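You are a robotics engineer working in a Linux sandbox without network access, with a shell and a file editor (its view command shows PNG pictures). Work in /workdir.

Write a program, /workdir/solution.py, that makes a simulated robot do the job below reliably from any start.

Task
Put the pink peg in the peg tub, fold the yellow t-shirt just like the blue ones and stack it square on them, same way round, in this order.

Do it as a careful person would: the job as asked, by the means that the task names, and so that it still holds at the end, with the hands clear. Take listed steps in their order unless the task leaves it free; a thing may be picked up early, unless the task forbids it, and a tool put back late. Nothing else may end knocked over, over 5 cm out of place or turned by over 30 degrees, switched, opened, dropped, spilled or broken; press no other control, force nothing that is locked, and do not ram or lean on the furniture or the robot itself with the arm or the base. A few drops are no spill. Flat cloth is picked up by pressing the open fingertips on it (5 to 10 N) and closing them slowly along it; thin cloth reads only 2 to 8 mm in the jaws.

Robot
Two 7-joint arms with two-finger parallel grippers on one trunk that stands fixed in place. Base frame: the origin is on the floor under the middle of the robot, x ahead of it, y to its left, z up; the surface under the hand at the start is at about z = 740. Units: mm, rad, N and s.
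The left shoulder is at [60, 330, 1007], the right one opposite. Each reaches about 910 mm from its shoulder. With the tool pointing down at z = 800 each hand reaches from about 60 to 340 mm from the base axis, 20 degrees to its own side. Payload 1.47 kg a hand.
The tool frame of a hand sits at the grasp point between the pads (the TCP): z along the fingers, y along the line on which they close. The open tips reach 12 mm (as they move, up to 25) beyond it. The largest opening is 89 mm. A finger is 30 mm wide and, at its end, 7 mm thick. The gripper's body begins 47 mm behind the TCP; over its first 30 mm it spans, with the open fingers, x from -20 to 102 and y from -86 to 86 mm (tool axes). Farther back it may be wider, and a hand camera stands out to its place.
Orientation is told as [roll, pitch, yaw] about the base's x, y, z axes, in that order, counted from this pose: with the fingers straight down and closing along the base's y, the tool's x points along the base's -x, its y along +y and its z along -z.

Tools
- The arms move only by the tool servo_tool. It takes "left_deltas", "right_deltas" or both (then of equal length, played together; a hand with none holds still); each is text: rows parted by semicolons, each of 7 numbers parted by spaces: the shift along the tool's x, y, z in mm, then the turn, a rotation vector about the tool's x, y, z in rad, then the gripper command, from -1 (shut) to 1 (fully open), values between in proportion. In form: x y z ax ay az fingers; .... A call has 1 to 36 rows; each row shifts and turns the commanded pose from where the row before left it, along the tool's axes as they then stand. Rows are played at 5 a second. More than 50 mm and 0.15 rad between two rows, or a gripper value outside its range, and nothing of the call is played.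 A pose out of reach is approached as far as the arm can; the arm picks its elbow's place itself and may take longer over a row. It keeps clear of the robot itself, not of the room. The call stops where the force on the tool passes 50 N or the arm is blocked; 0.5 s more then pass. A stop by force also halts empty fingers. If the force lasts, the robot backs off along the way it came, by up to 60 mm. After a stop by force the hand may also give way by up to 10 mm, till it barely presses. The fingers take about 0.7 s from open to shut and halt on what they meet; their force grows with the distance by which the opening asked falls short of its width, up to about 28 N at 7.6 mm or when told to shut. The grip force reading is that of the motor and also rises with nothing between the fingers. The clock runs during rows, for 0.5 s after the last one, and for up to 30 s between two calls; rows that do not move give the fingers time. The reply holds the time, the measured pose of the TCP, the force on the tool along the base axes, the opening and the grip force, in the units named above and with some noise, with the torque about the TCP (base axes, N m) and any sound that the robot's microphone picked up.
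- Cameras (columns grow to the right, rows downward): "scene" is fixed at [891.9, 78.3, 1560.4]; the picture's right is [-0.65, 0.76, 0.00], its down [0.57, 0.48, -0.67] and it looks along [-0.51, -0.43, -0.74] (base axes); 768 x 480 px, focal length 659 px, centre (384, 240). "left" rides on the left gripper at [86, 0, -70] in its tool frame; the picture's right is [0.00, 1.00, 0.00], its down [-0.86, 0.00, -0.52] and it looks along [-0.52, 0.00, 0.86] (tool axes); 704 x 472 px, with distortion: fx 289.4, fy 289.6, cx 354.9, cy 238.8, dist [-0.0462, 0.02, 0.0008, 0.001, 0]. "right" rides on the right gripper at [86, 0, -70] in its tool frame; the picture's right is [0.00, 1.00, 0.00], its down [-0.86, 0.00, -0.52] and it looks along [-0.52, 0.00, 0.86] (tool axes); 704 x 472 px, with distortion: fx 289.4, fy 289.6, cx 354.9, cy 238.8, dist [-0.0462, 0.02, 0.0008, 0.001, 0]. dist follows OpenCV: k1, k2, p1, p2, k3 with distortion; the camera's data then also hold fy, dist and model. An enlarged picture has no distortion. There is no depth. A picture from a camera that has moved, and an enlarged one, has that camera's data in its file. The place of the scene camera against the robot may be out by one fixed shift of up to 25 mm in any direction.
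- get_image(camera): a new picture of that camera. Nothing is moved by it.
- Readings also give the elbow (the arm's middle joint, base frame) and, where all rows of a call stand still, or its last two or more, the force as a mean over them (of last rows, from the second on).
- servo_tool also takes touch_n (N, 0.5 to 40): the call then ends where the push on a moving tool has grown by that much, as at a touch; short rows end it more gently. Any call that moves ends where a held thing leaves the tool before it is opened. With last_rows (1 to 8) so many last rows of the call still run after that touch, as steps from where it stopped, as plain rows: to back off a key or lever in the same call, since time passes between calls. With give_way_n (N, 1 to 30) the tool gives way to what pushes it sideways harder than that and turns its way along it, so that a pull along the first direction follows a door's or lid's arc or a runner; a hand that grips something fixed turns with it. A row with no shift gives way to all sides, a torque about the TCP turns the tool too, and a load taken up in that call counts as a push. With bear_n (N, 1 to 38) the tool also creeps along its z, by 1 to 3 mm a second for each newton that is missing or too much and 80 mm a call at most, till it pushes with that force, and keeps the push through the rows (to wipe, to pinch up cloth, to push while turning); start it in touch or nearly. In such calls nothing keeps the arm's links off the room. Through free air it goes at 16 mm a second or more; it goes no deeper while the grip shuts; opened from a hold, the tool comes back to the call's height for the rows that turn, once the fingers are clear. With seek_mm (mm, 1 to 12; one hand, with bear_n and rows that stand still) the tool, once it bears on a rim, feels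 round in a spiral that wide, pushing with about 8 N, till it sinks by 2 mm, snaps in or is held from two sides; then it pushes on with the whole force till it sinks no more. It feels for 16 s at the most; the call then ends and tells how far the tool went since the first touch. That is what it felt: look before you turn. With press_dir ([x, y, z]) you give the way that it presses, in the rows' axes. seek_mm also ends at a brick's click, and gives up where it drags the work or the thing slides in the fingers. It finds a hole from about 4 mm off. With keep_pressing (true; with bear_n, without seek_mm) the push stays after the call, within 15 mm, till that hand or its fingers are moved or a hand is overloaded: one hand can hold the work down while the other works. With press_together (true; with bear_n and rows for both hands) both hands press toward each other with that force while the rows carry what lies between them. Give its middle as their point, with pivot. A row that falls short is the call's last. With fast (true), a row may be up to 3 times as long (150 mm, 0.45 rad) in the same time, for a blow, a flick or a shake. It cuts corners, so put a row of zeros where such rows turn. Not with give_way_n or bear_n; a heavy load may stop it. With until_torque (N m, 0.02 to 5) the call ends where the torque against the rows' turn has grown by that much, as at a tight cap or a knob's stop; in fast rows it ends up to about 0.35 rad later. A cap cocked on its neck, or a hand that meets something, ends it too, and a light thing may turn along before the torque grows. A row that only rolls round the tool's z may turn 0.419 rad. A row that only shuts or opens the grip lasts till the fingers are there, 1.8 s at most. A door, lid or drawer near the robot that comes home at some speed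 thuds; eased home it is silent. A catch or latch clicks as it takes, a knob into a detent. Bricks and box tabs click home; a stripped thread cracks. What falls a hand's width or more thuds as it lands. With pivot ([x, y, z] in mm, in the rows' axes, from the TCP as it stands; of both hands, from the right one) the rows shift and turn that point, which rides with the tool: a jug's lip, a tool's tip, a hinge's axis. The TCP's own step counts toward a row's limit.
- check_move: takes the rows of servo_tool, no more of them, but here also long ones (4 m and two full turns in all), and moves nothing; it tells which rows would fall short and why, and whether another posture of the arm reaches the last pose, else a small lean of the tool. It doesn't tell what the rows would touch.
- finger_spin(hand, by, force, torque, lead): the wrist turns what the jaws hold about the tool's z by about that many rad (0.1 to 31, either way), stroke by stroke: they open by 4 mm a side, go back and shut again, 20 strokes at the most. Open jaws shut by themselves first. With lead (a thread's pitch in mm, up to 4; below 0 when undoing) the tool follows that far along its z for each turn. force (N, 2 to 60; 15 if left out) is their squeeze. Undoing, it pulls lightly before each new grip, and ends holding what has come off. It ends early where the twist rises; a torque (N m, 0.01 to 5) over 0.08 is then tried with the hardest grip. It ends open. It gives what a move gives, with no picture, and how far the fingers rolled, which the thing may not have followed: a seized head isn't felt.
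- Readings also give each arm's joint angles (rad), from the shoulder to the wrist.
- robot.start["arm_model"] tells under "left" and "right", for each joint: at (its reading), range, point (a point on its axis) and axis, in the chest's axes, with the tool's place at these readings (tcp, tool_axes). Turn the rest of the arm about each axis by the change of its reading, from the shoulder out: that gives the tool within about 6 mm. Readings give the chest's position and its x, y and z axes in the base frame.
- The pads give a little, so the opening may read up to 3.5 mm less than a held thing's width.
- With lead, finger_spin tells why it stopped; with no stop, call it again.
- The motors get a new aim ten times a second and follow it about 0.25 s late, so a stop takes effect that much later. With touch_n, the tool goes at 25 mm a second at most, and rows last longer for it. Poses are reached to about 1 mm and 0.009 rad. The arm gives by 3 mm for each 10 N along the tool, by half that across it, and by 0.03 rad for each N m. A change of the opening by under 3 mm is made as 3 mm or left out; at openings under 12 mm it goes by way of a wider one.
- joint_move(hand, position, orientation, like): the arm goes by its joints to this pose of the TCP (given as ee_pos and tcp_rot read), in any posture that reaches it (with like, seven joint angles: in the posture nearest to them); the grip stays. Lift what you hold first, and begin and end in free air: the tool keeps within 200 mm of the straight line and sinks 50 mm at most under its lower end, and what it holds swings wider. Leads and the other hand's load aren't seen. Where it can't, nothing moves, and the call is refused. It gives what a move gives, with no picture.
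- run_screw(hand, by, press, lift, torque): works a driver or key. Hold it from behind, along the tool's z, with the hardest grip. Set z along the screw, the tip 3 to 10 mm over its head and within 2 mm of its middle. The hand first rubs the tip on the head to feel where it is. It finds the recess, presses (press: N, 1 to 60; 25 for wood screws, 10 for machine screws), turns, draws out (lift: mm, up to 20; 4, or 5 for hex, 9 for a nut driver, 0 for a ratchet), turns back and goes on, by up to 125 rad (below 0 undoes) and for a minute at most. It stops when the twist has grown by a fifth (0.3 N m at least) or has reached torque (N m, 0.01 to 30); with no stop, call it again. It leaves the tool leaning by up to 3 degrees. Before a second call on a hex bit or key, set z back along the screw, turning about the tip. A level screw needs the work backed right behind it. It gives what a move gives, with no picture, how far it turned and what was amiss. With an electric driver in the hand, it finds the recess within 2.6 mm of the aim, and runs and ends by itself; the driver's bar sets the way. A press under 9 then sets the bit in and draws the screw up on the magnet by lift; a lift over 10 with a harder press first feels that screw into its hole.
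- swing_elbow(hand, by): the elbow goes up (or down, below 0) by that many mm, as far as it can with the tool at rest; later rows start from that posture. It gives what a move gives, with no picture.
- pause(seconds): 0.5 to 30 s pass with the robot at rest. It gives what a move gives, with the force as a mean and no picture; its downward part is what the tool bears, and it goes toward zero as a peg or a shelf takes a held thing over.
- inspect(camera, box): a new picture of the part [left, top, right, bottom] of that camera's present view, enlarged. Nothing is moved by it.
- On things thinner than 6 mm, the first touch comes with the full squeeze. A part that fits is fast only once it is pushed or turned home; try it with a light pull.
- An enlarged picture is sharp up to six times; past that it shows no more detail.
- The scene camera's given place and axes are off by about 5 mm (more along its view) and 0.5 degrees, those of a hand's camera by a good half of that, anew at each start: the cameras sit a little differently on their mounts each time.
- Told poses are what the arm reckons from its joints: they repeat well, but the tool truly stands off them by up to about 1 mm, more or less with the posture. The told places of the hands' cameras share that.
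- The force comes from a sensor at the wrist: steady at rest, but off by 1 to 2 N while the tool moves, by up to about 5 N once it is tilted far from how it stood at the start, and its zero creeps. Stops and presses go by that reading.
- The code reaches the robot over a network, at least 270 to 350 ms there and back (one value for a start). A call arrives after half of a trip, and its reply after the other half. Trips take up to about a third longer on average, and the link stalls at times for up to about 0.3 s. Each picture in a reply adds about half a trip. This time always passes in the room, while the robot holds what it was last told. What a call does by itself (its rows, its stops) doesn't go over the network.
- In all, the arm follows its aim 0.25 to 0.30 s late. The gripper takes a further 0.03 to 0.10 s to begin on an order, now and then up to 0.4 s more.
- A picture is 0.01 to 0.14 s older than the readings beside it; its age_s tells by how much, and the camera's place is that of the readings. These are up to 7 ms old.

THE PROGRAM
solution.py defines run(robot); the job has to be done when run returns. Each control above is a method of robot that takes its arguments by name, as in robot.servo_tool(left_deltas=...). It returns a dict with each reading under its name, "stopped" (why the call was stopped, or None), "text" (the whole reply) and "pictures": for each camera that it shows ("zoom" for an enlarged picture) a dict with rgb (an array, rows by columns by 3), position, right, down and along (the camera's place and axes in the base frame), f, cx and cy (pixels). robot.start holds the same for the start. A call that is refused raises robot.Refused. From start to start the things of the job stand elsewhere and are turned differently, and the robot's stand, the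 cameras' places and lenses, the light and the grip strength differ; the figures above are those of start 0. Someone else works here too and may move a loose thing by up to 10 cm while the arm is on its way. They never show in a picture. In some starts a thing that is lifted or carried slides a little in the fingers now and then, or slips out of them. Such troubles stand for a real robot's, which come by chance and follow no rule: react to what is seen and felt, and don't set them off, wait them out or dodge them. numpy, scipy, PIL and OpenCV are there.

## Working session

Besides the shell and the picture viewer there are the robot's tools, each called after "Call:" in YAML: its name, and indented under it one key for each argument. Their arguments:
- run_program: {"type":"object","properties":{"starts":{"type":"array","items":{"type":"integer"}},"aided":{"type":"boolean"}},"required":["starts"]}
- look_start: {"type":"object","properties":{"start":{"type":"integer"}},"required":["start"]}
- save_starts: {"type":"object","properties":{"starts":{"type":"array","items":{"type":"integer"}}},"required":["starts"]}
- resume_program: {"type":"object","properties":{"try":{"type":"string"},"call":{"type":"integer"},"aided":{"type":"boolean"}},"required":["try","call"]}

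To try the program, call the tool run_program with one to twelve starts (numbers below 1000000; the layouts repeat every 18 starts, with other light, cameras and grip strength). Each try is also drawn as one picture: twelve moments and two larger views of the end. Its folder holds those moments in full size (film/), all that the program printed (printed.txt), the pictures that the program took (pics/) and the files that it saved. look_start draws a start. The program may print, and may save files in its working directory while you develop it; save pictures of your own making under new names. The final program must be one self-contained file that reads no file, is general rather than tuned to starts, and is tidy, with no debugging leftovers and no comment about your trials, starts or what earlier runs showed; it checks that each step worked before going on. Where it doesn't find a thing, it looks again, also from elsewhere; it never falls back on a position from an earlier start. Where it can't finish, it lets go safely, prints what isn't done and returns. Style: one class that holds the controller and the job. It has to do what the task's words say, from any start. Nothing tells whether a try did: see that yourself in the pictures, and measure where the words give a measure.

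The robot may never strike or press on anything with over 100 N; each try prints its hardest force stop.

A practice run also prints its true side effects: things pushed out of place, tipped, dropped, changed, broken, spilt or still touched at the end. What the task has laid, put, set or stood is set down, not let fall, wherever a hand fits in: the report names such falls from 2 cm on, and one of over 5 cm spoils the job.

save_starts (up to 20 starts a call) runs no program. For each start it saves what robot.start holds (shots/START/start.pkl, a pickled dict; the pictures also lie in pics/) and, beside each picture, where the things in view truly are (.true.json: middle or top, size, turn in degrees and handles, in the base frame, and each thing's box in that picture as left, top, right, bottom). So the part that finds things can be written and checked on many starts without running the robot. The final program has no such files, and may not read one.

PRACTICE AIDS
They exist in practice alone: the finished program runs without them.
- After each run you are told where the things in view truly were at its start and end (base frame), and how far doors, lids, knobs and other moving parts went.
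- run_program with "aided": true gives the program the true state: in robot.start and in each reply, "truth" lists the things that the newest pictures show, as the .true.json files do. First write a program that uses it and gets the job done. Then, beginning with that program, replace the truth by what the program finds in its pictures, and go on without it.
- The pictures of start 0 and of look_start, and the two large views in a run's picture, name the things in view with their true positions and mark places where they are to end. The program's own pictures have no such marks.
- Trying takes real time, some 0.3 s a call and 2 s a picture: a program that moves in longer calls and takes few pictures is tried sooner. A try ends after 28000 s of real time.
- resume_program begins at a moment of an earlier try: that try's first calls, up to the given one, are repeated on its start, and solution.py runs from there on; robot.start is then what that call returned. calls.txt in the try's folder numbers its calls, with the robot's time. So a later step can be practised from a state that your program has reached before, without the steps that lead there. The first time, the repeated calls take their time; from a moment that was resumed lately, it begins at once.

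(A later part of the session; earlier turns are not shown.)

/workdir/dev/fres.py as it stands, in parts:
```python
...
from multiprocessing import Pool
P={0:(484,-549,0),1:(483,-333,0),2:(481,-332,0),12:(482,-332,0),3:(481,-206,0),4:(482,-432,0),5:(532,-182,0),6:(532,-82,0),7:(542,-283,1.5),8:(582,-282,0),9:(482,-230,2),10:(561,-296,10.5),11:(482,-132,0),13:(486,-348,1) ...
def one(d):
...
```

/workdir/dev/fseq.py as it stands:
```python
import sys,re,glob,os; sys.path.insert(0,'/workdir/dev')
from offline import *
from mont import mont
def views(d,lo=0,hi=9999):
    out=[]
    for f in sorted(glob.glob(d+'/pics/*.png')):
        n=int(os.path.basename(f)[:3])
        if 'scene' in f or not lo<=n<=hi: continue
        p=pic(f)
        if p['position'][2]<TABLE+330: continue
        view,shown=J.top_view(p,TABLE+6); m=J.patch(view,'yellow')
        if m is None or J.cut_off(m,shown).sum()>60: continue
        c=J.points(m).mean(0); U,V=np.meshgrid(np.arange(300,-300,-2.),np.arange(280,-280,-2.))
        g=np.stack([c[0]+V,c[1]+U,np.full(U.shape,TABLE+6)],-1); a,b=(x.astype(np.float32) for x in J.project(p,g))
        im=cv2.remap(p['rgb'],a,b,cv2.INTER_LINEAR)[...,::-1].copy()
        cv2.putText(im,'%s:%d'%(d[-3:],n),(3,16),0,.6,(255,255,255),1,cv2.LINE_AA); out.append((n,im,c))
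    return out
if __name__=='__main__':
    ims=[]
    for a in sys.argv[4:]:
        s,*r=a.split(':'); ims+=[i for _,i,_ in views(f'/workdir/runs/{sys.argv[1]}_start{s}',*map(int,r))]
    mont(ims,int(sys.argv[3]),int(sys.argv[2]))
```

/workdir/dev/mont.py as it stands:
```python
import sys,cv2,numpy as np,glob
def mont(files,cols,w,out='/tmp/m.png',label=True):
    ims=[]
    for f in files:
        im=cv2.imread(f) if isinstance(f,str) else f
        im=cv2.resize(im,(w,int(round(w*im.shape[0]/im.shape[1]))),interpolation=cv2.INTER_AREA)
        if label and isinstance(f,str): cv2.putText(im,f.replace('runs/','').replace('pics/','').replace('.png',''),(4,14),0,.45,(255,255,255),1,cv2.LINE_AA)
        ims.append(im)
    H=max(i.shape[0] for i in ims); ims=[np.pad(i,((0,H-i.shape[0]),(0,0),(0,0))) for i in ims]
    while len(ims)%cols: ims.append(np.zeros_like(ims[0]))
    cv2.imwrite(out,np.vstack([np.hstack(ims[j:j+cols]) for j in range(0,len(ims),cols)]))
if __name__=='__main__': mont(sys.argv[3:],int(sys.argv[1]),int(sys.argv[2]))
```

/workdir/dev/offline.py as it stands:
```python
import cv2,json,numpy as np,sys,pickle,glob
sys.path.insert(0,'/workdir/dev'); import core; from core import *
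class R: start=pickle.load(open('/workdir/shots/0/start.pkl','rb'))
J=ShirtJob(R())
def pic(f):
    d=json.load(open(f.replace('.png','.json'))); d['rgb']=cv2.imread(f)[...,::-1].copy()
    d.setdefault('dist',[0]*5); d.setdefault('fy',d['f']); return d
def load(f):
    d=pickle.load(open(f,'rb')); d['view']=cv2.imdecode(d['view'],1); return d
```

Call:
run_program:
  starts: [216,234,252,224,213,214,215,217]
  aided: true

```text
start 216: the program ran to its end; ended at 475 s after 200 calls; force stops 0; side effects: none; picture: runs/033_start216/film.png
truly, at the start (base frame, mm): pink peg middle [682.0, -441.0, 748.0], turned 118.0 degrees; tee peg tub top [665.0, -595.0, 744.0], turned -90.0 degrees; yellow t-shirt middle [528.0, -135.0, 774.0], its own corners (two of the hem, then the upper outer ends) [[465.0, -108.0, 742.0], [516.0, -130.0, 741.0], [518.0, -232.0, 741.0], [505.0, -36.0, 745.0]], the middle of its top edge [610.0, -175.0, 742.0], 21% lying open; folded blue t-shirt middle [484.0, -549.0, 771.0], turned -88.0 degrees; folded blue t-shirt middle [482.0, -545.0, 750.0], turned -91.0 degrees; peg tub middle [665.0, -595.0, 757.0], turned -90.0 degrees
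truly, at the end (base frame, mm): pink peg middle [663.0, -592.0, 752.0], turned 91.0 degrees; tee peg tub top [665.0, -595.0, 744.0], turned -90.0 degrees; yellow t-shirt middle [469.0, -555.0, 793.0], its own corners (two of the hem, then the upper outer ends) [[562.0, -536.0, 796.0], [565.0, -590.0, 798.0], [491.0, -549.0, 791.0], [436.0, -609.0, 790.0]], the middle of its top edge [562.0, -551.0, 798.0], 26% lying open; folded blue t-shirt middle [484.0, -549.0, 771.0], turned -88.0 degrees; folded blue t-shirt middle [482.0, -545.0, 750.0], turned -91.0 degrees; peg tub middle [665.0, -595.0, 757.0], turned -90.0 degrees

start 234: the program ran to its end; ended at 484 s after 202 calls; force stops 0; side effects: none; picture: runs/033_start234/film.png
truly, at the start (base frame, mm): pink peg middle [682.0, -441.0, 748.0], turned 118.0 degrees; tee peg tub top [665.0, -595.0, 744.0], turned -90.0 degrees; yellow t-shirt middle [528.0, -135.0, 774.0], its own corners (two of the hem, then the upper outer ends) [[465.0, -108.0, 742.0], [516.0, -130.0, 741.0], [518.0, -232.0, 741.0], [505.0, -36.0, 745.0]], the middle of its top edge [610.0, -175.0, 742.0], 21% lying open; folded blue t-shirt middle [484.0, -549.0, 771.0], turned -88.0 degrees; folded blue t-shirt middle [482.0, -545.0, 750.0], turned -91.0 degrees
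truly, at the end (base frame, mm): pink peg middle [666.0, -598.0, 752.0], turned 92.0 degrees; tee peg tub top [665.0, -595.0, 744.0], turned -90.0 degrees; yellow t-shirt middle [466.0, -551.0, 793.0], its own corners (two of the hem, then the upper outer ends) [[542.0, -488.0, 793.0], [572.0, -596.0, 794.0], [483.0, -567.0, 797.0], [416.0, -554.0, 790.0]], the middle of its top edge [568.0, -540.0, 796.0], 28% lying open; folded blue t-shirt middle [484.0, -549.0, 771.0], turned -88.0 degrees; folded blue t-shirt middle [482.0, -545.0, 750.0], turned -91.0 degrees; peg tub middle [665.0, -595.0, 757.0], turned -90.0 degrees
retrying: the shirt is on the pile, but it is not of the size of the others
not done: folding and stacking the shirt; seeing that the peg is still in the tub

start 252: the program ran to its end; ended at 509 s after 208 calls; force stops 0; side effects: none; picture: runs/033_start252/film.png
truly, at the start (base frame, mm): pink peg middle [682.0, -441.0, 748.0], turned 118.0 degrees; tee peg tub top [665.0, -595.0, 744.0], turned -90.0 degrees; yellow t-shirt middle [528.0, -135.0, 774.0], its own corners (two of the hem, then the upper outer ends) [[465.0, -108.0, 742.0], [516.0, -130.0, 741.0], [518.0, -232.0, 741.0], [505.0, -36.0, 745.0]], the middle of its top edge [610.0, -175.0, 742.0], 21% lying open; folded blue t-shirt middle [484.0, -549.0, 771.0], turned -88.0 degrees; folded blue t-shirt middle [482.0, -545.0, 750.0], turned -91.0 degrees
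truly, at the end (base frame, mm): pink peg middle [669.0, -597.0, 752.0], turned 91.0 degrees; tee peg tub top [665.0, -595.0, 744.0], turned -90.0 degrees; yellow t-shirt middle [468.0, -572.0, 793.0], its own corners (two of the hem, then the upper outer ends) [[554.0, -536.0, 790.0], [547.0, -603.0, 794.0], [481.0, -605.0, 787.0], [431.0, -564.0, 791.0]], the middle of its top edge [575.0, -579.0, 788.0], 26% lying open; folded blue t-shirt middle [484.0, -549.0, 771.0], turned -88.0 degrees; folded blue t-shirt middle [482.0, -545.0, 750.0], turned -91.0 degrees; peg tub middle [665.0, -595.0, 757.0], turned -90.0 degrees
retrying: the shirt is on the pile, but its edges are off
not done: folding and stacking the shirt; seeing that the peg is still in the tub

start 224: the program ran to its end; ended at 783 s after 290 calls; force stops 0; side effects: none; picture: runs/033_start224/film.png
truly, at the start (base frame, mm): pink peg middle [695.0, -85.0, 748.0], turned -76.0 degrees; tee peg tub top [765.0, -345.0, 744.0], turned -90.0 degrees; yellow t-shirt middle [658.0, 74.0, 774.0], its own corners (two of the hem, then the upper outer ends) [[591.0, 88.0, 742.0], [645.0, 76.0, 741.0], [666.0, -24.0, 741.0], [617.0, 166.0, 745.0]], the middle of its top edge [746.0, 49.0, 742.0], 21% lying open; folded blue t-shirt middle [583.0, -283.0, 771.0], turned -89.0 degrees; folded blue t-shirt middle [581.0, -280.0, 750.0], turned -91.0 degrees
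truly, at the end (base frame, mm): pink peg middle [765.0, -344.0, 752.0], turned 89.0 degrees; tee peg tub top [765.0, -345.0, 744.0], turned -90.0 degrees; yellow t-shirt middle [549.0, -292.0, 794.0], its own corners (two of the hem, then the upper outer ends) [[672.0, -242.0, 803.0], [662.0, -281.0, 808.0], [559.0, -310.0, 793.0], [523.0, -295.0, 793.0]], the middle of its top edge [548.0, -342.0, 814.0], 30% lying open; folded blue t-shirt middle [583.0, -283.0, 771.0], turned -89.0 degrees; folded blue t-shirt middle [581.0, -280.0, 750.0], turned -91.0 degrees; peg tub middle [765.0, -345.0, 757.0], turned -90.0 degrees
retrying: a pose is out of the left arm's reach
retrying: a pose is out of the left arm's reach
retrying: a pose is out of the left arm's reach
retrying: a pose is out of the left arm's reach
retrying: the shirt is on the pile, but it is not of the size of the others and its edges are off and a part of it sticks out and it is not square
not done: folding and stacking the shirt; seeing that the peg is still in the tub

start 213: the program ran to its end; ended at 592 s after 237 calls; force stops 0; side effects: none; picture: runs/033_start213/film.png
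truly, at the start (base frame, mm): pink peg middle [755.0, 141.0, 748.0], turned 73.0 degrees; tee peg tub top [715.0, -45.0, 744.0], turned -90.0 degrees; yellow t-shirt middle [642.0, 419.0, 774.0], its own corners (two of the hem, then the upper outer ends) [[574.0, 409.0, 742.0], [629.0, 416.0, 741.0], [683.0, 330.0, 741.0], [572.0, 492.0, 745.0]], the middle of its top edge [734.0, 426.0, 742.0], 21% lying open; folded blue t-shirt middle [531.0, 23.0, 771.0], turned -87.0 degrees; folded blue t-shirt middle [530.0, 27.0, 750.0], turned -90.0 degrees; peg tub middle [715.0, -45.0, 757.0], turned -90.0 degrees
truly, at the end (base frame, mm): pink peg middle [719.0, -47.0, 752.0], turned -79.0 degrees; tee peg tub top [715.0, -45.0, 744.0], turned -90.0 degrees; yellow t-shirt middle [507.0, 23.0, 793.0], its own corners (two of the hem, then the upper outer ends) [[607.0, 59.0, 789.0], [614.0, -17.0, 794.0], [509.0, 39.0, 791.0], [496.0, 20.0, 791.0]], the middle of its top edge [604.0, 22.0, 793.0], 27% lying open

start 214: the program ran to its end; ended at 520 s after 212 calls; force stops 0; side effects: none; picture: runs/033_start214/film.png
truly, at the start (base frame, mm): pink peg middle [672.0, 144.0, 748.0], turned -125.0 degrees; tee peg tub top [665.0, -95.0, 744.0], turned -90.0 degrees; yellow t-shirt middle [566.0, 385.0, 774.0], its own corners (two of the hem, then the upper outer ends) [[497.0, 389.0, 742.0], [553.0, 385.0, 741.0], [588.0, 289.0, 741.0], [512.0, 470.0, 745.0]], the middle of its top edge [657.0, 373.0, 742.0], 21% lying open; folded blue t-shirt middle [482.0, -34.0, 771.0], turned -87.0 degrees; folded blue t-shirt middle [481.0, -30.0, 750.0], turned -90.0 degrees; peg tub middle [665.0, -95.0, 757.0], turned -90.0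 degrees
truly, at the end (base frame, mm): pink peg middle [668.0, -101.0, 752.0], turned 99.0 degrees; tee peg tub top [667.0, -94.0, 744.0], turned -90.0 degrees; yellow t-shirt middle [466.0, -36.0, 793.0], its own corners (two of the hem, then the upper outer ends) [[555.0, -18.0, 790.0], [578.0, -79.0, 796.0], [473.0, -59.0, 787.0], [425.0, -53.0, 787.0]], the middle of its top edge [563.0, -32.0, 800.0], 28% lying open

start 215: the program ran to its end; ended at 547 s after 224 calls; force stops 0; side effects: none; picture: runs/033_start215/film.png
truly, at the start (base frame, mm): pink peg middle [579.0, 237.0, 748.0], turned -91.0 degrees; tee peg tub top [665.0, -95.0, 744.0], turned -90.0 degrees; yellow t-shirt middle [578.0, 397.0, 774.0], its own corners (two of the hem, then the upper outer ends) [[512.0, 420.0, 742.0], [565.0, 400.0, 741.0], [572.0, 299.0, 741.0], [549.0, 494.0, 745.0]], the middle of its top edge [662.0, 361.0, 742.0], 21% lying open; folded blue t-shirt middle [483.0, -33.0, 771.0], turned -89.0 degrees; folded blue t-shirt middle [481.0, -30.0, 750.0], turned -91.0 degrees; peg tub middle [665.0, -95.0, 757.0], turned -90.0 degrees
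truly, at the end (base frame, mm): pink peg middle [670.0, -101.0, 752.0], turned -85.0 degrees; tee peg tub top [665.0, -95.0, 744.0], turned -90.0 degrees; yellow t-shirt middle [459.0, -34.0, 794.0], its own corners (two of the hem, then the upper outer ends) [[562.0, -4.0, 791.0], [557.0, -61.0, 793.0], [476.0, -28.0, 800.0], [425.0, -32.0, 793.0]], the middle of its top edge [556.0, -33.0, 787.0], 26% lying open
retrying: the cloth is not in the hand
retrying: the shirt is on the pile, but it is not of the size of the others
not done: folding and stacking the shirt; seeing that the peg is still in the tub

start 217: the program ran to its end; ended at 557 s after 216 calls; force stops 0; side effects: none; picture: runs/033_start217/film.png
truly, at the start (base frame, mm): pink peg middle [572.0, -147.0, 748.0], turned -72.0 degrees; tee peg tub top [665.0, -395.0, 744.0], turned -90.0 degrees; yellow t-shirt middle [597.0, 47.0, 774.0], its own corners (two of the hem, then the upper outer ends) [[531.0, 65.0, 742.0], [584.0, 50.0, 741.0], [600.0, -51.0, 741.0], [561.0, 142.0, 745.0]], the middle of its top edge [684.0, 18.0, 742.0], 21% lying open; folded blue t-shirt middle [483.0, -333.0, 771.0], turned -89.0 degrees; folded blue t-shirt middle [481.0, -330.0, 750.0], turned -91.0 degrees; peg tub middle [665.0, -395.0, 757.0], turned -90.0 degrees
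truly, at the end (base frame, mm): pink peg middle [666.0, -392.0, 752.0], turned 90.0 degrees; tee peg tub top [665.0, -395.0, 744.0], turned -90.0 degrees; yellow t-shirt middle [460.0, -318.0, 792.0], its own corners (two of the hem, then the upper outer ends) [[545.0, -293.0, 790.0], [510.0, -367.0, 787.0], [482.0, -335.0, 790.0], [433.0, -344.0, 787.0]], the middle of its top edge [569.0, -313.0, 784.0], 27% lying open; folded blue t-shirt middle [483.0, -333.0, 771.0], turned -89.0 degrees; folded blue t-shirt middle [481.0, -330.0, 750.0], turned -91.0 degrees; peg tub middle [665.0, -395.0, 757.0], turned -90.0 degrees
retrying: the shirt is on the pile, but it is not of the size of the others and its edges are off and a part of it sticks out
not done: folding and stacking the shirt; seeing that the peg is still in the tub
```

```bash
cd /workdir; sed -i 's/0:(484,-549,0)/0:(483,-547,0.5)/; s/15:(531,23,0)/15:(531,25,1.5)/; s/16:(482,-33,0)/16:(482,-32,1.5)/' dev/fres.py; python3 dev/fres.py 033; for d in runs/033*; do echo $d; grep "FLAT\|PACKAGE\|HELD\|FAULTS\|TUG\|PILE\|CREASES\|COLLAR\|HEM" $d/log.txt | cut -c1-150 | awk '!/PILE/ || n++==1'; done
```

```text
213.0 276 edges R+4 L-1 fold+3 col-14 size 217 x 191 box 216 x 192 fill 0.93 stick 12 crease 0.06
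214.0 248 edges R+13 L-2 fold-8 col-1 size 220 x 201 box 219 x 201 fill 0.93 stick 13 crease 0.08
215.0 265 edges R-2 L+7 fold-4 col-20 size 204 x 194 box 205 x 190 fill 0.94 stick 12 crease 0.07
216.0 235 edges R+14 L-8 fold-8 col+10 size 231 x 195 box 219 x 187 fill 0.93 stick 15 crease 0.09
217.0 259 edges R-6 L+22 fold+4 col-18 size 216 x 206 box 219 x 200 fill 0.88 stick 23 crease 0.13
224.0 339 edges R+14 L+14 fold+34 col+4 size 266 x 216 box 260 x 212 fill 0.81 stick 25 crease 0.18
234.0 242 edges R+12 L+16 fold-4 col-2 size 224 x 217 box 216 x 210 fill 0.87 stick 19 crease 0.07
252.0 249 edges R+32 L-18 fold-9 col-6 size 214 x 203 box 210 x 198 fill 0.89 stick 17 crease 0.05
runs/033_start213
FLAT 116 (array([815.32596825, 240.51805704]), np.float64(2.8039927168181626)) 435.20939674443093
  COLLAR 0.0
  HEM 339.91648677678694 46 [[-49.0, -18.0], [46.0, -20.0]]
PILE (array([418.89837311,  19.88927178]), np.float64(0.042527536749527695)) (221.4591522216797, 181.15518188476562)
  PACKAGE [636. 279.] 2.61 211.8410022166143 189.00597878509996
  HELD 2 [219. 215.] 56 [[-56.0, 182.0], [60.0, 180.0]] [9.6, 7.9] [[-52.0, 162.0], [41.0, 162.0]]
  TUG -58 206.96159620497343 14.497556016706255
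  FAULTS [-12.64, -9.43, -10.0, -0.09, -0.18] fill 0.93
  CREASES 0.058229942
runs/033_start214
FLAT 93 (array([774.45590422, 179.49584515]), np.float64(2.7985323314203683)) 432.587098778294
  COLLAR 7.199999999999999
  HEM 362.993615307818 59.174139836343755 [[-57.0, -10.0], [64.0, -3.0]]
PILE (array([371.0482166, -40.1371066]), np.float64(0.059928156936536414)) (222.5198211669922, 181.75314331054688)
  PACKAGE [585. 237.] 2.81 210.93983182390411 197.38521517914572
  HELD -4 [214. 219.] 56 [[-62.0, 179.0], [54.0, 182.0]] [10.1, 8.6] [[-58.0, 160.0], [45.0, 163.0]]
  TUG 58 220.8827780909114 1.6370430760808006
  FAULTS [-8.79, -10.39, -8.92, -0.09, -0.24] fill 0.93
  CREASES 0.08917463
runs/033_start215
FLAT 103 (array([776.2005401 , 184.58023925]), np.float64(2.8374225611146464)) 436.2763377111561
  COLLAR 4.8
  HEM 360.301445442069 51.317470409433675 [[-58.0, -4.0], [52.0, -9.0]]
PILE (array([369.82576252, -31.55585498]), np.float64(0.03919560181426984)) (222.41725158691406, 181.31161499023438)
  PACKAGE [588. 249.] 2.79 210.27305913232712 184.33667536707804
  HELD 0 [214. 217.] 56 [[-58.0, 179.0], [58.0, 181.0]] [8.4, 6.3] [[-54.0, 160.0], [51.0, 162.0]]
  TUG 58 198.74915158873046 23.668099998183607
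  TUG -58 202.11911033786467 20.298141249049394
  FAULTS [1.48, -3.05, -10.25, -0.1, -0.25] fill 0.94
  CREASES 0.06586248
runs/033_start216
FLAT 92 (array([776.70322287,   3.37273336]), np.float64(-3.1515150628763564)) 430.15244336051296
  COLLAR 6.0
  HEM 353.9927984403948 50.51678310282043 [[-61.0, -5.0], [47.0, -14.0]]
PILE (array([ 370.52684768, -552.64469452]), np.float64(0.041642580802862206)) (221.8075408935547, 182.34178161621094)
  PACKAGE [583.  -6.] -3.12 210.05397473612845 186.1217055207646
  HELD -4 [214. 216.] 56 [[-70.0, 179.0], [46.0, 180.0]] [7.5, 9.5] [[-57.0, 161.0], [39.0, 160.0]]
  TUG 58 214.23079777326177 7.576743120292917
  FAULTS [-18.67, -11.26, -7.31, -0.09, -0.06] fill 0.93
  CREASES 0.09161776
runs/033_start217
FLAT 91 (array([788.58120905,  26.39411196]), np.float64(-3.123869927014284)) 437.81044517778685
  COLLAR 1.2
  HEM 361.86010174020043 55.45557735595521 [[-57.0, -5.0], [59.0, -10.0]]
PILE (array([ 365.44119887, -331.73527209]), np.float64(0.021273384883012447)) (219.69496154785156, 179.91673278808594)
  PACKAGE [604.   7.] -3.1 225.61825612785742 194.23998706830795
  HELD -4 [232. 230.] 68 [[-62.0, 189.0], [54.0, 188.0]] [8.8, 7.2] [[-47.0, 172.0], [47.0, 168.0]]
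  TUG -58 189.44646315458704 30.248498393264526
  TUG 58 197.91263205565014 21.782329492201427
  FAULTS [0.67, 0.31, 0.55, -0.04, -0.12] fill 0.88
  CREASES 0.1261986
runs/033_start224
FLAT 171 (array([883.76738577,  43.2660079 ]), np.float64(3.108522338398919)) 430.2991329942906
  COLLAR 1.2
  HEM 331.8722158288857 52.38427733547355 [[-54.0, -9.0], [40.0, -13.0]]
PILE (array([ 469.94087769, -286.52234542]), np.float64(0.03997868768805102)) (224.30064392089844, 182.9737091064453)
  PACKAGE [665.  42.] 3.16 187.2219570767333 192.00409171607794
  HELD -26 [185. 191.] 56 [[-84.0, 151.0], [32.0, 154.0]] [8.4, 8.0] [[-71.0, 133.0], [25.0, 134.0]]
  TUG -58 201.99848189513617 22.30216202576227
  TUG 58 216.70672007388373 7.5939238470147075
  FAULTS [11.49, 9.53, 3.38, 0.03, -0.14] fill 0.81
  CREASES 0.19264619
runs/033_start234
FLAT 87 (array([789.98593605,  -8.38789357]), np.float64(3.0940821416183337)) 440.2647026388577
  COLLAR 9.6
  HEM 353.0987749802634 61.60500828124464 [[-68.0, -1.0], [60.0, -10.0]]
PILE (array([ 371.26071509, -549.88730437]), np.float64(0.04079368572183162)) (220.99964904785156, 181.03292846679688)
  PACKAGE [604.  -7.] 3.11 217.02027322105414 198.14546862203719
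  HELD -8 [219. 225.] 56 [[-74.0, 185.0], [42.0, 187.0]] [6.1, 8.8] [[-61.0, 168.0], [34.0, 168.0]]
  TUG 58 187.19106744481493 33.80858160303663
  TUG -58 220.6733924979649 0.32625654988666497
  FAULTS [3.73, -8.36, -3.02, -0.03, -0.11] fill 0.87
  CREASES 0.07148997
runs/033_start252
FLAT 88 (array([784.62299826,   4.81330626]), np.float64(-3.1910521349600103)) 433.3191876959675
  COLLAR 6.0
  HEM 351.14902312446776 61.27569000937445 [[-70.0, -1.0], [56.0, -14.0]]
PILE (array([ 372.74693899, -551.92721488]), np.float64(0.041642580802862206)) (221.55775451660156, 181.09286499023438)
  PACKAGE [602.  12.] -3.19 219.9136675218731 194.35986073580716
  HELD 18 [226. 225.] 60 [[-48.0, 188.0], [68.0, 187.0]] [8.4, 9.6] [[-36.0, 171.0], [61.0, 167.0]]
  TUG 58 193.99836673457528 27.559387782026278
  TUG -58 214.8968999705045 6.660854546097056
  FAULTS [-6.34, 7.89, -5.37, -0.05, -0.21] fill 0.89
  CREASES 0.052964296
```

View /tmp/m.png

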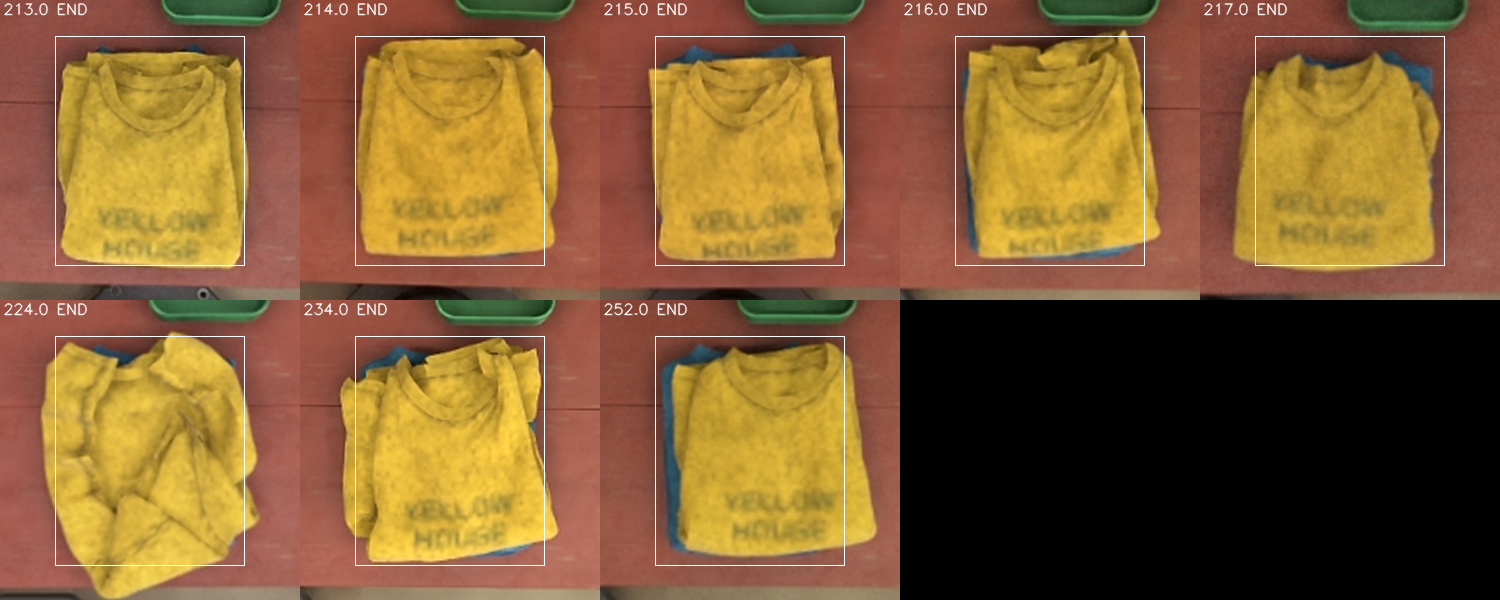

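```bash
cd /workdir; sed -n '/FLAT/,/HELD/p' runs/033_start224/log.txt | grep -v truth | cut -c1-210 | tail -75; grep -n "TROUBLE" runs/033_start224/log.txt; python3 dev/fseq.py 033 200 8 224:55:330 217:100:235
```

```text
  FOUND v20_yellow.png [683.  84.] area 104948 edge 432.0
  PINCH {'left': [883.89, 192.39, 748.23, 3.11, 0.55, -0.02]}
#190 joint 2008/527 [509 463 990] f[ 0.4 -0.5  0.4] w88.8 j[ 0.1 -0.  -0.4 -0.3] [ 510 -461  990] f[-0.4  0.1  0.7] w30.0 j[-0.2 -0.  -0.1 -0.3] 
#191 servo 2012/531 [884 192 779] f[ 0.8 -1.8  1.2] w36.0 j[ 0.3  1.2 -0.2  0.1] [ 510 -461  990] f[0.1 0.5 0.9] w30.0 j[-0.2 -0.  -0.1 -0.3] 
#192 servo 2021/533 [884 192 751] f[ 1.  -1.7  2.5] w36.0 j[ 0.3  1.3 -0.2  0.2] [ 510 -461  990] f[-0.1  0.4  1.1] w30.0 j[-0.2 -0.  -0.1 -0.3] ['stopped in row 7 (left hand): touch']
#193 servo 2032/536 [888 191 750] f[-0.5 -3.   6.7] w3.2 j[ 0.3  1.3 -0.2  0.2] [ 510 -461  990] f[-0.1  0.3  0.8] w30.0 j[-0.2 -0.  -0.1 -0.3] 
#194 servo 2049/538 [884  55 757] f[ 0.3 -1.5  5.4] w3.2 j[ 0.5  1.4 -0.3  0.5] [ 510 -461  990] f[-0.3  0.2  1.1] w30.0 j[-0.2 -0.  -0.1 -0.3] 
#195 servo 2064/541 [787  68 879] f[ 0.8 -2.5  1.4] w30.0 j[ 0.7  0.7 -0.4  0.4] [ 510 -461  990] f[-0.3  0.2  0.9] w30.0 j[-0.2 -0.  -0.1 -0.3] 
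#196 joint 2066/544 [ 581   84 1205] f[ 1.1 -1.6  1.2] w30.0 j[ 0.7  0.1 -0.2  0.5] [ 510 -461  990] f[-0.2  0.4  1. ] w30.0 j[-0.2 -0.  -0.1 -0.3] 
#197 servo 2068/546 [ 582   84 1205] f[ 0.9 -1.7  1.2] w88.8 j[ 0.7  0.1 -0.2  0.5] [ 510 -461  990] f[-0.2  0.2  1.1] w30.0 j[-0.2 -0.  -0.1 -0.3] 
  FOUND v21_yellow.png [681.  75.] area 85732 edge 432.0
  PINCH {'left': [593.46, 231.36, 743.0, 3.11, 0.0, -0.0]}
#199 joint 2071/549 [510 462 990] f[ 0.2 -0.9  0.4] w88.8 j[ 0.2 -0.  -0.5 -0.3] [ 511 -461  990] f[-0.3  0.1  0.9] w30.0 j[-0.2 -0.  -0.1 -0.3] 
#200 servo 2073/552 [593 232 773] f[ 0.1 -0.7  0.1] w36.0 j[ 0.4  0.5 -0.2  0.1] [ 510 -461  990] f[-0.3  0.2  0.9] w30.0 j[-0.2 -0.  -0.1 -0.3] 
#201 servo 2084/555 [594 231 745] f[ 0.2 -0.7  1.9] w36.0 j[ 0.4  0.5 -0.2  0. ] [ 510 -461  990] f[-0.5  0.2  1.1] w30.0 j[-0.2 -0.  -0.1 -0.3] ['stopped in row 7 (left hand): touch']
#202 servo 2095/557 [595 229 744] f[-0.8 -2.   6.8] w3.6 j[ 0.4  0.5 -0.2  0. ] [ 510 -461  990] f[-0.3  0.3  0.9] w30.0 j[-0.2 -0.  -0.1 -0.3] 
#203 servo 2112/559 [590  35 751] f[-0.3  1.1  7.2] w3.6 j[ 0.6  0.7 -0.1  0.4] [ 510 -461  990] f[-0.1  0.2  0.7] w30.0 j[-0.2 -0.  -0.1 -0.3] 
#204 servo 2130/562 [588  36 917] f[ 0.  -0.4 -0.3] w29.6 j[ 0.6  0.5 -0.1  0.4] [ 510 -461  990] f[-0.5  0.2  0.7] w30.0 j[-0.2 -0.  -0.1 -0.3] 
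#205 joint 2131/565 [ 580   74 1204] f[ 0.8 -1.9  1.4] w29.6 j[ 0.7  0.1 -0.2  0.5] [ 510 -461  990] f[-0.4  0.4  0.9] w30.0 j[-0.2 -0.  -0.1 -0.3] 
#206 servo 2133/567 [ 580   75 1205] f[ 0.8 -1.5  1. ] w88.8 j[ 0.7  0.1 -0.2  0.5] [ 510 -461  990] f[-0.5  0.2  1.1] w30.0 j[-0.2 -0.  -0.1 -0.3] 
  FOUND v22_yellow.png [697.  50.] area 68480 edge 432.0
  STRIP [-79 -82 -90 -86 -88 -90 -87 -87 -83 -79] [69 78 86 90 92 94 93 85 75 61]
  PINCH {'right': [697.61, -9.7, 743.5, 3.14, 0.05, -0.0]}
#208 joint 2136/570 [509 462 990] f[-0.2 -1.   0.4] w88.8 j[-0.2 -0.  -0.  -0.3] [ 510 -461  990] f[-0.5  0.4  1.1] w30.0 j[-0.2 -0.  -0.1 -0.3] 
#209 servo 2139/574 [510 462 990] f[ 0.3 -0.6  0.4] w88.8 j[-0.2 -0.  -0.  -0.3] [697 -10 774] f[-0.2  0.5  0.9] w30.0 j[0.4 1.1 0.2 0.5] 
#210 servo 2148/577 [510 462 990] f[ 0.2 -0.6  0.3] w88.8 j[-0.2 -0.  -0.  -0.3] [698 -10 746] f[0.2 0.6 3.1] w30.0 j[0.4 1.1 0.1 0.6] ['stopped in row 7 (right hand): touch']
#211 servo 2161/579 [510 462 990] f[ 0.  -0.6  0.6] w88.8 j[-0.2 -0.  -0.  -0.3] [699  -9 745] f[0.1 0.5 6.3] w2.8 j[0.4 1.1 0.1 0.6] 
#212 servo 2178/582 [510 462 990] f[ 0.  -0.7  0.3] w88.8 j[-0.2 -0.  -0.  -0.3] [698   2 749] f[-0.2  0.1  1. ] w2.8 j[0.4 1.1 0.1 0.6] 
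#213 servo 2186/585 [510 462 990] f[-0.2 -0.7  0.3] w88.8 j[-0.2 -0.  -0.  -0.3] [691   4 919] f[-0.2  0.5  0.6] w29.6 j[0.4 0.8 0.1 0.6] 
#214 joint 2188/588 [510 462 990] f[ 0.  -0.7  0.6] w88.8 j[-0.2 -0.  -0.  -0.3] [ 510 -462  990] f[-0.4  0.4  0.7] w29.6 j[-0.2 -0.  -0.1 -0.3] 
#215 joint 2189/590 [ 595   49 1205] f[ 0.5 -1.9  1.3] w88.8 j[ 0.7  0.3 -0.2  0.5] [ 510 -462  990] f[-0.2  0.4  0.7] w29.6 j[-0.2 -0.  -0.1 -0.3] 
  FOUND v23_yellow.png [696.  51.] area 67692 edge 432.0
  STRIP [-77 -81 -89 -85 -86 -88 -86 -86 -84 -78] [69 77 83 89 92 92 90 84 76 64]
  TROUBLE a pose is out of the left arm's reach
#217 joint 2192/592 [ 595   51 1205] f[ 0.5 -1.6  0.9] w88.8 j[ 0.7  0.3 -0.2  0.5] [ 510 -462  990] f[-0.3  0.7  1. ] w29.6 j[-0.2 -0.  -0.1 -0.3] 
  FOUND v24_yellow.png [697.  51.] area 67668 edge 432.0
  STRIP [-77 -81 -89 -85 -86 -86 -86 -86 -82 -78] [71 77 83 89 92 92 90 86 76 64]
  TROUBLE a pose is out of the left arm's reach
#219 joint 2194/594 [ 595   51 1205] f[ 0.8 -1.8  1.1] w88.8 j[ 0.7  0.3 -0.2  0.5] [ 510 -462  990] f[-0.3  0.7  1. ] w29.6 j[-0.2 -0.  -0.1 -0.3] 
  FOUND v25_yellow.png [697.  51.] area 67664 edge 432.0
  STRIP [-77 -81 -89 -85 -86 -88 -86 -86 -82 -78] [71 77 83 89 92 92 90 86 76 64]
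  TROUBLE a pose is out of the left arm's reach
#221 joint 2196/596 [ 595   51 1205] f[ 0.7 -1.7  1. ] w88.8 j[ 0.7  0.3 -0.2  0.5] [ 510 -462  990] f[-0.3  0.6  0.6] w29.6 j[-0.2 -0.  -0.1 -0.3] 
  FOUND v26_yellow.png [697.  51.] area 67676 edge 432.0
  STRIP [-77 -81 -89 -85 -86 -88 -86 -86 -82 -78] [71 77 83 89 92 92 90 86 76 64]
  TROUBLE a pose is out of the left arm's reach
#223 joint 2199/598 [ 595   51 1205] f[ 0.6 -1.8  1. ] w88.8 j[ 0.7  0.3 -0.2  0.5] [ 510 -462  990] f[-0.6  0.4  0.8] w29.6 j[-0.2 -0.  -0.1 -0.3] 
  FOUND v27_yellow.png [697.  51.] area 67676 edge 432.0
  STRIP [-77 -81 -89 -85 -86 -86 -86 -86 -82 -78] [71 77 83 89 92 92 90 86 76 64]
  PINCH {'left': [882.96, 99.68, 748.65, 2.68, 0.54, -0.26], 'right': [887.04, 14.37, 751.41, 3.58, 0.9, 0.43]}
#225 joint 2202/600 [509 463 990] f[-0.2 -0.7  0.4] w88.8 j[-0.1 -0.  -0.2 -0.3] [ 511 -461  990] f[-0.2  0.7  0.8] w29.6 j[-0.2 -0.  -0.1 -0.3] 
#226 servo 2207/605 [885  98 780] f[ 0.6 -2.2  0.8] w35.6 j[ 0.2  1.3  0.1 -0.3] [865   4 783] f[-0.3  0.2  0.6] w35.6 j[ 0.4  1.3  0.2 -0.7] 
#227 servo 2217/608 [883  99 756] f[ 0.5 -1.7  2.5] w35.6 j[ 0.2  1.3  0.1 -0.4] [865   4 759] f[-0.4  0.1  2.3] w35.6 j[ 0.4  1.4  0.2 -0.7] ['stopped in row 8 (right hand): touch']
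#228 servo 2254/615 [891  96 753] f[-1.6 -1.9  9.1] w2.8 j[ 0.2  1.4  0.1 -0.3] [876  11 758] f[-2.3 -0.4  8.2] w6.4 j[ 0.4  1.5  0.1 -0.6] 
  HEM 331.8722158288857 52.38427733547355 [[-54.0, -9.0], [40.0, -13.0]]
#229 servo 2283/620 [545 111 762] f[ 1.6 -1.3  8.1] w2.8 j[-0.4  0.6  0.7 -1.8] [539   5 761] f[0.9 0.4 7.7] w4.0 j[ 0.   0.6  0.5 -1.6] 
#230 servo 2301/623 [508 180 914] f[-0.6 -0.4 -0.5] w29.6 j[-0.7  0.   0.8 -1.9] [503 -62 914] f[-0.6  0.4  0.9] w30.0 j[-0.2  0.1  0.6 -1.6] 
#231 joint 2303/627 [510 461 990] f[ 0.  -0.8  0.5] w29.6 j[-0.3 -0.   0.  -0.3] [503 -62 914] f[-0.1  0.5  0.9] w30.0 j[-0.2  0.1  0.6 -1.6] 
#232 joint 2305/630 [510 461 990] f[ 0.  -0.9  0.6] w29.6 j[-0.3 -0.   0.  -0.3] [ 523 -290 1205] f[-0.6  0.6  0.8] w30.0 j[ 0.1 -0.2  0.   0.1] 
#233 servo 2306/632 [510 461 990] f[-0.1 -0.7  0.8] w29.6 j[-0.3 -0.   0.  -0.3] [ 524 -290 1205] f[-0.2  0.6  0.8] w88.8 j[ 0.1 -0.2  0.   0.1] 
  FOUND v28_blue.png [ 580. -281.] area 38256 edge 434.0
PILE (array([ 469.94087769, -286.52234542]), np.float64(0.03997868768805102)) (224.30064392089844, 182.9737091064453)
#235 joint 2308/634 [511 462 990] f[ 0.1 -0.9  0.4] w29.6 j[-0.3 -0.   0.  -0.3] [ 510 -462  990] f[-0.4  0.5  1.1] w88.8 j[-0.1 -0.  -0.2 -0.3] 
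#236 joint 2310/637 [ 522   45 1205] f[ 0.4 -1.6  0.8] w29.6 j[ 0.7  0.1 -0.1  0.6] [ 510 -462  990] f[-0.5  0.7  0.9] w88.8 j[-0.1 -0.  -0.2 -0.3] 
#237 servo 2311/639 [ 522   45 1205] f[ 0.5 -1.5  1. ] w88.4 j[ 0.7  0.1 -0.1  0.6] [ 510 -462  990] f[-0.5  0.7  0.8] w88.8 j[-0.1 -0.  -0.2 -0.3] 
  FOUND v29_yellow.png [575.  43.] area 33496 edge 434.0
  PACKAGE [665.  42.] 3.16 187.2219570767333 192.00409171607794
  PINCH {'left': [512.5, 112.85, 754.84, 1.59, 0.31, -0.44], 'right': [511.52, 10.81, 753.84, 1.69, 0.3, 0.15]}
#239 joint 2314/643 [511 461 990] f[ 0.1 -0.6  0.7] w88.4 j[ 0.2 -0.  -0.5 -0.3] [ 510 -462  990] f[-0.2  0.7  0.9] w88.8 j[-0.1 -0.  -0.2 -0.3] 
#240 joint 2316/647 [472 172 905] f[ 0.2 -1.1  0.4] w88.4 j[-0.2 -0.3  0.5 -2. ] [ 510 -462  990] f[-0.3  0.5  1. ] w88.8 j[-0.1 -0.  -0.2 -0.3] 
#241 joint 2318/651 [472 172 905] f[ 0.2 -1.1  0.4] w88.4 j[-0.2 -0.3  0.5 -2. ] [471  -9 916] f[-0.5  0.7  1.2] w88.8 j[ 0.4 -0.   0.3  2.2] 
#242 servo 2321/653 [512 113 785] f[ 0.  -0.9  0.4] w55.5 j[-0.1  0.3  0.6 -2.3] [512  10 784] f[-0.2  0.1  0.8] w56.0 j[0.4 0.4 0.2 2.5] 
#243 servo 2331/656 [511 113 754] f[ 0.2 -0.9  1.6] w55.5 j[-0.2  0.4  0.7 -2.5] [511  11 754] f[-0.5  0.4  1.4] w56.0 j[0.5 0.5 0.1 2.5] ['stopped in row 7 (left hand): touch']
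#244 servo 2386/664 [530 110 751] f[-1.1 -0.2  6.1] w8.4 j[-0.2  0.4  0.6 -2.5] [531  14 749] f[-0.3  1.4  7.3] w8.0 j[0.5 0.5 0.1 2.5] 
  HELD -26 [185. 191.] 56 [[-84.0, 151.0], [32.0, 154.0]] [8.4, 8.0] [[-71.0, 133.0], [25.0, 134.0]]
246:  TROUBLE a pose is out of the left arm's reach
251:  TROUBLE a pose is out of the left arm's reach
256:  TROUBLE a pose is out of the left arm's reach
261:  TROUBLE a pose is out of the left arm's reach
351:  TROUBLE the shirt is on the pile, but it is not of the size of the others and its edges are off and a part of it sticks out and it is not square
```

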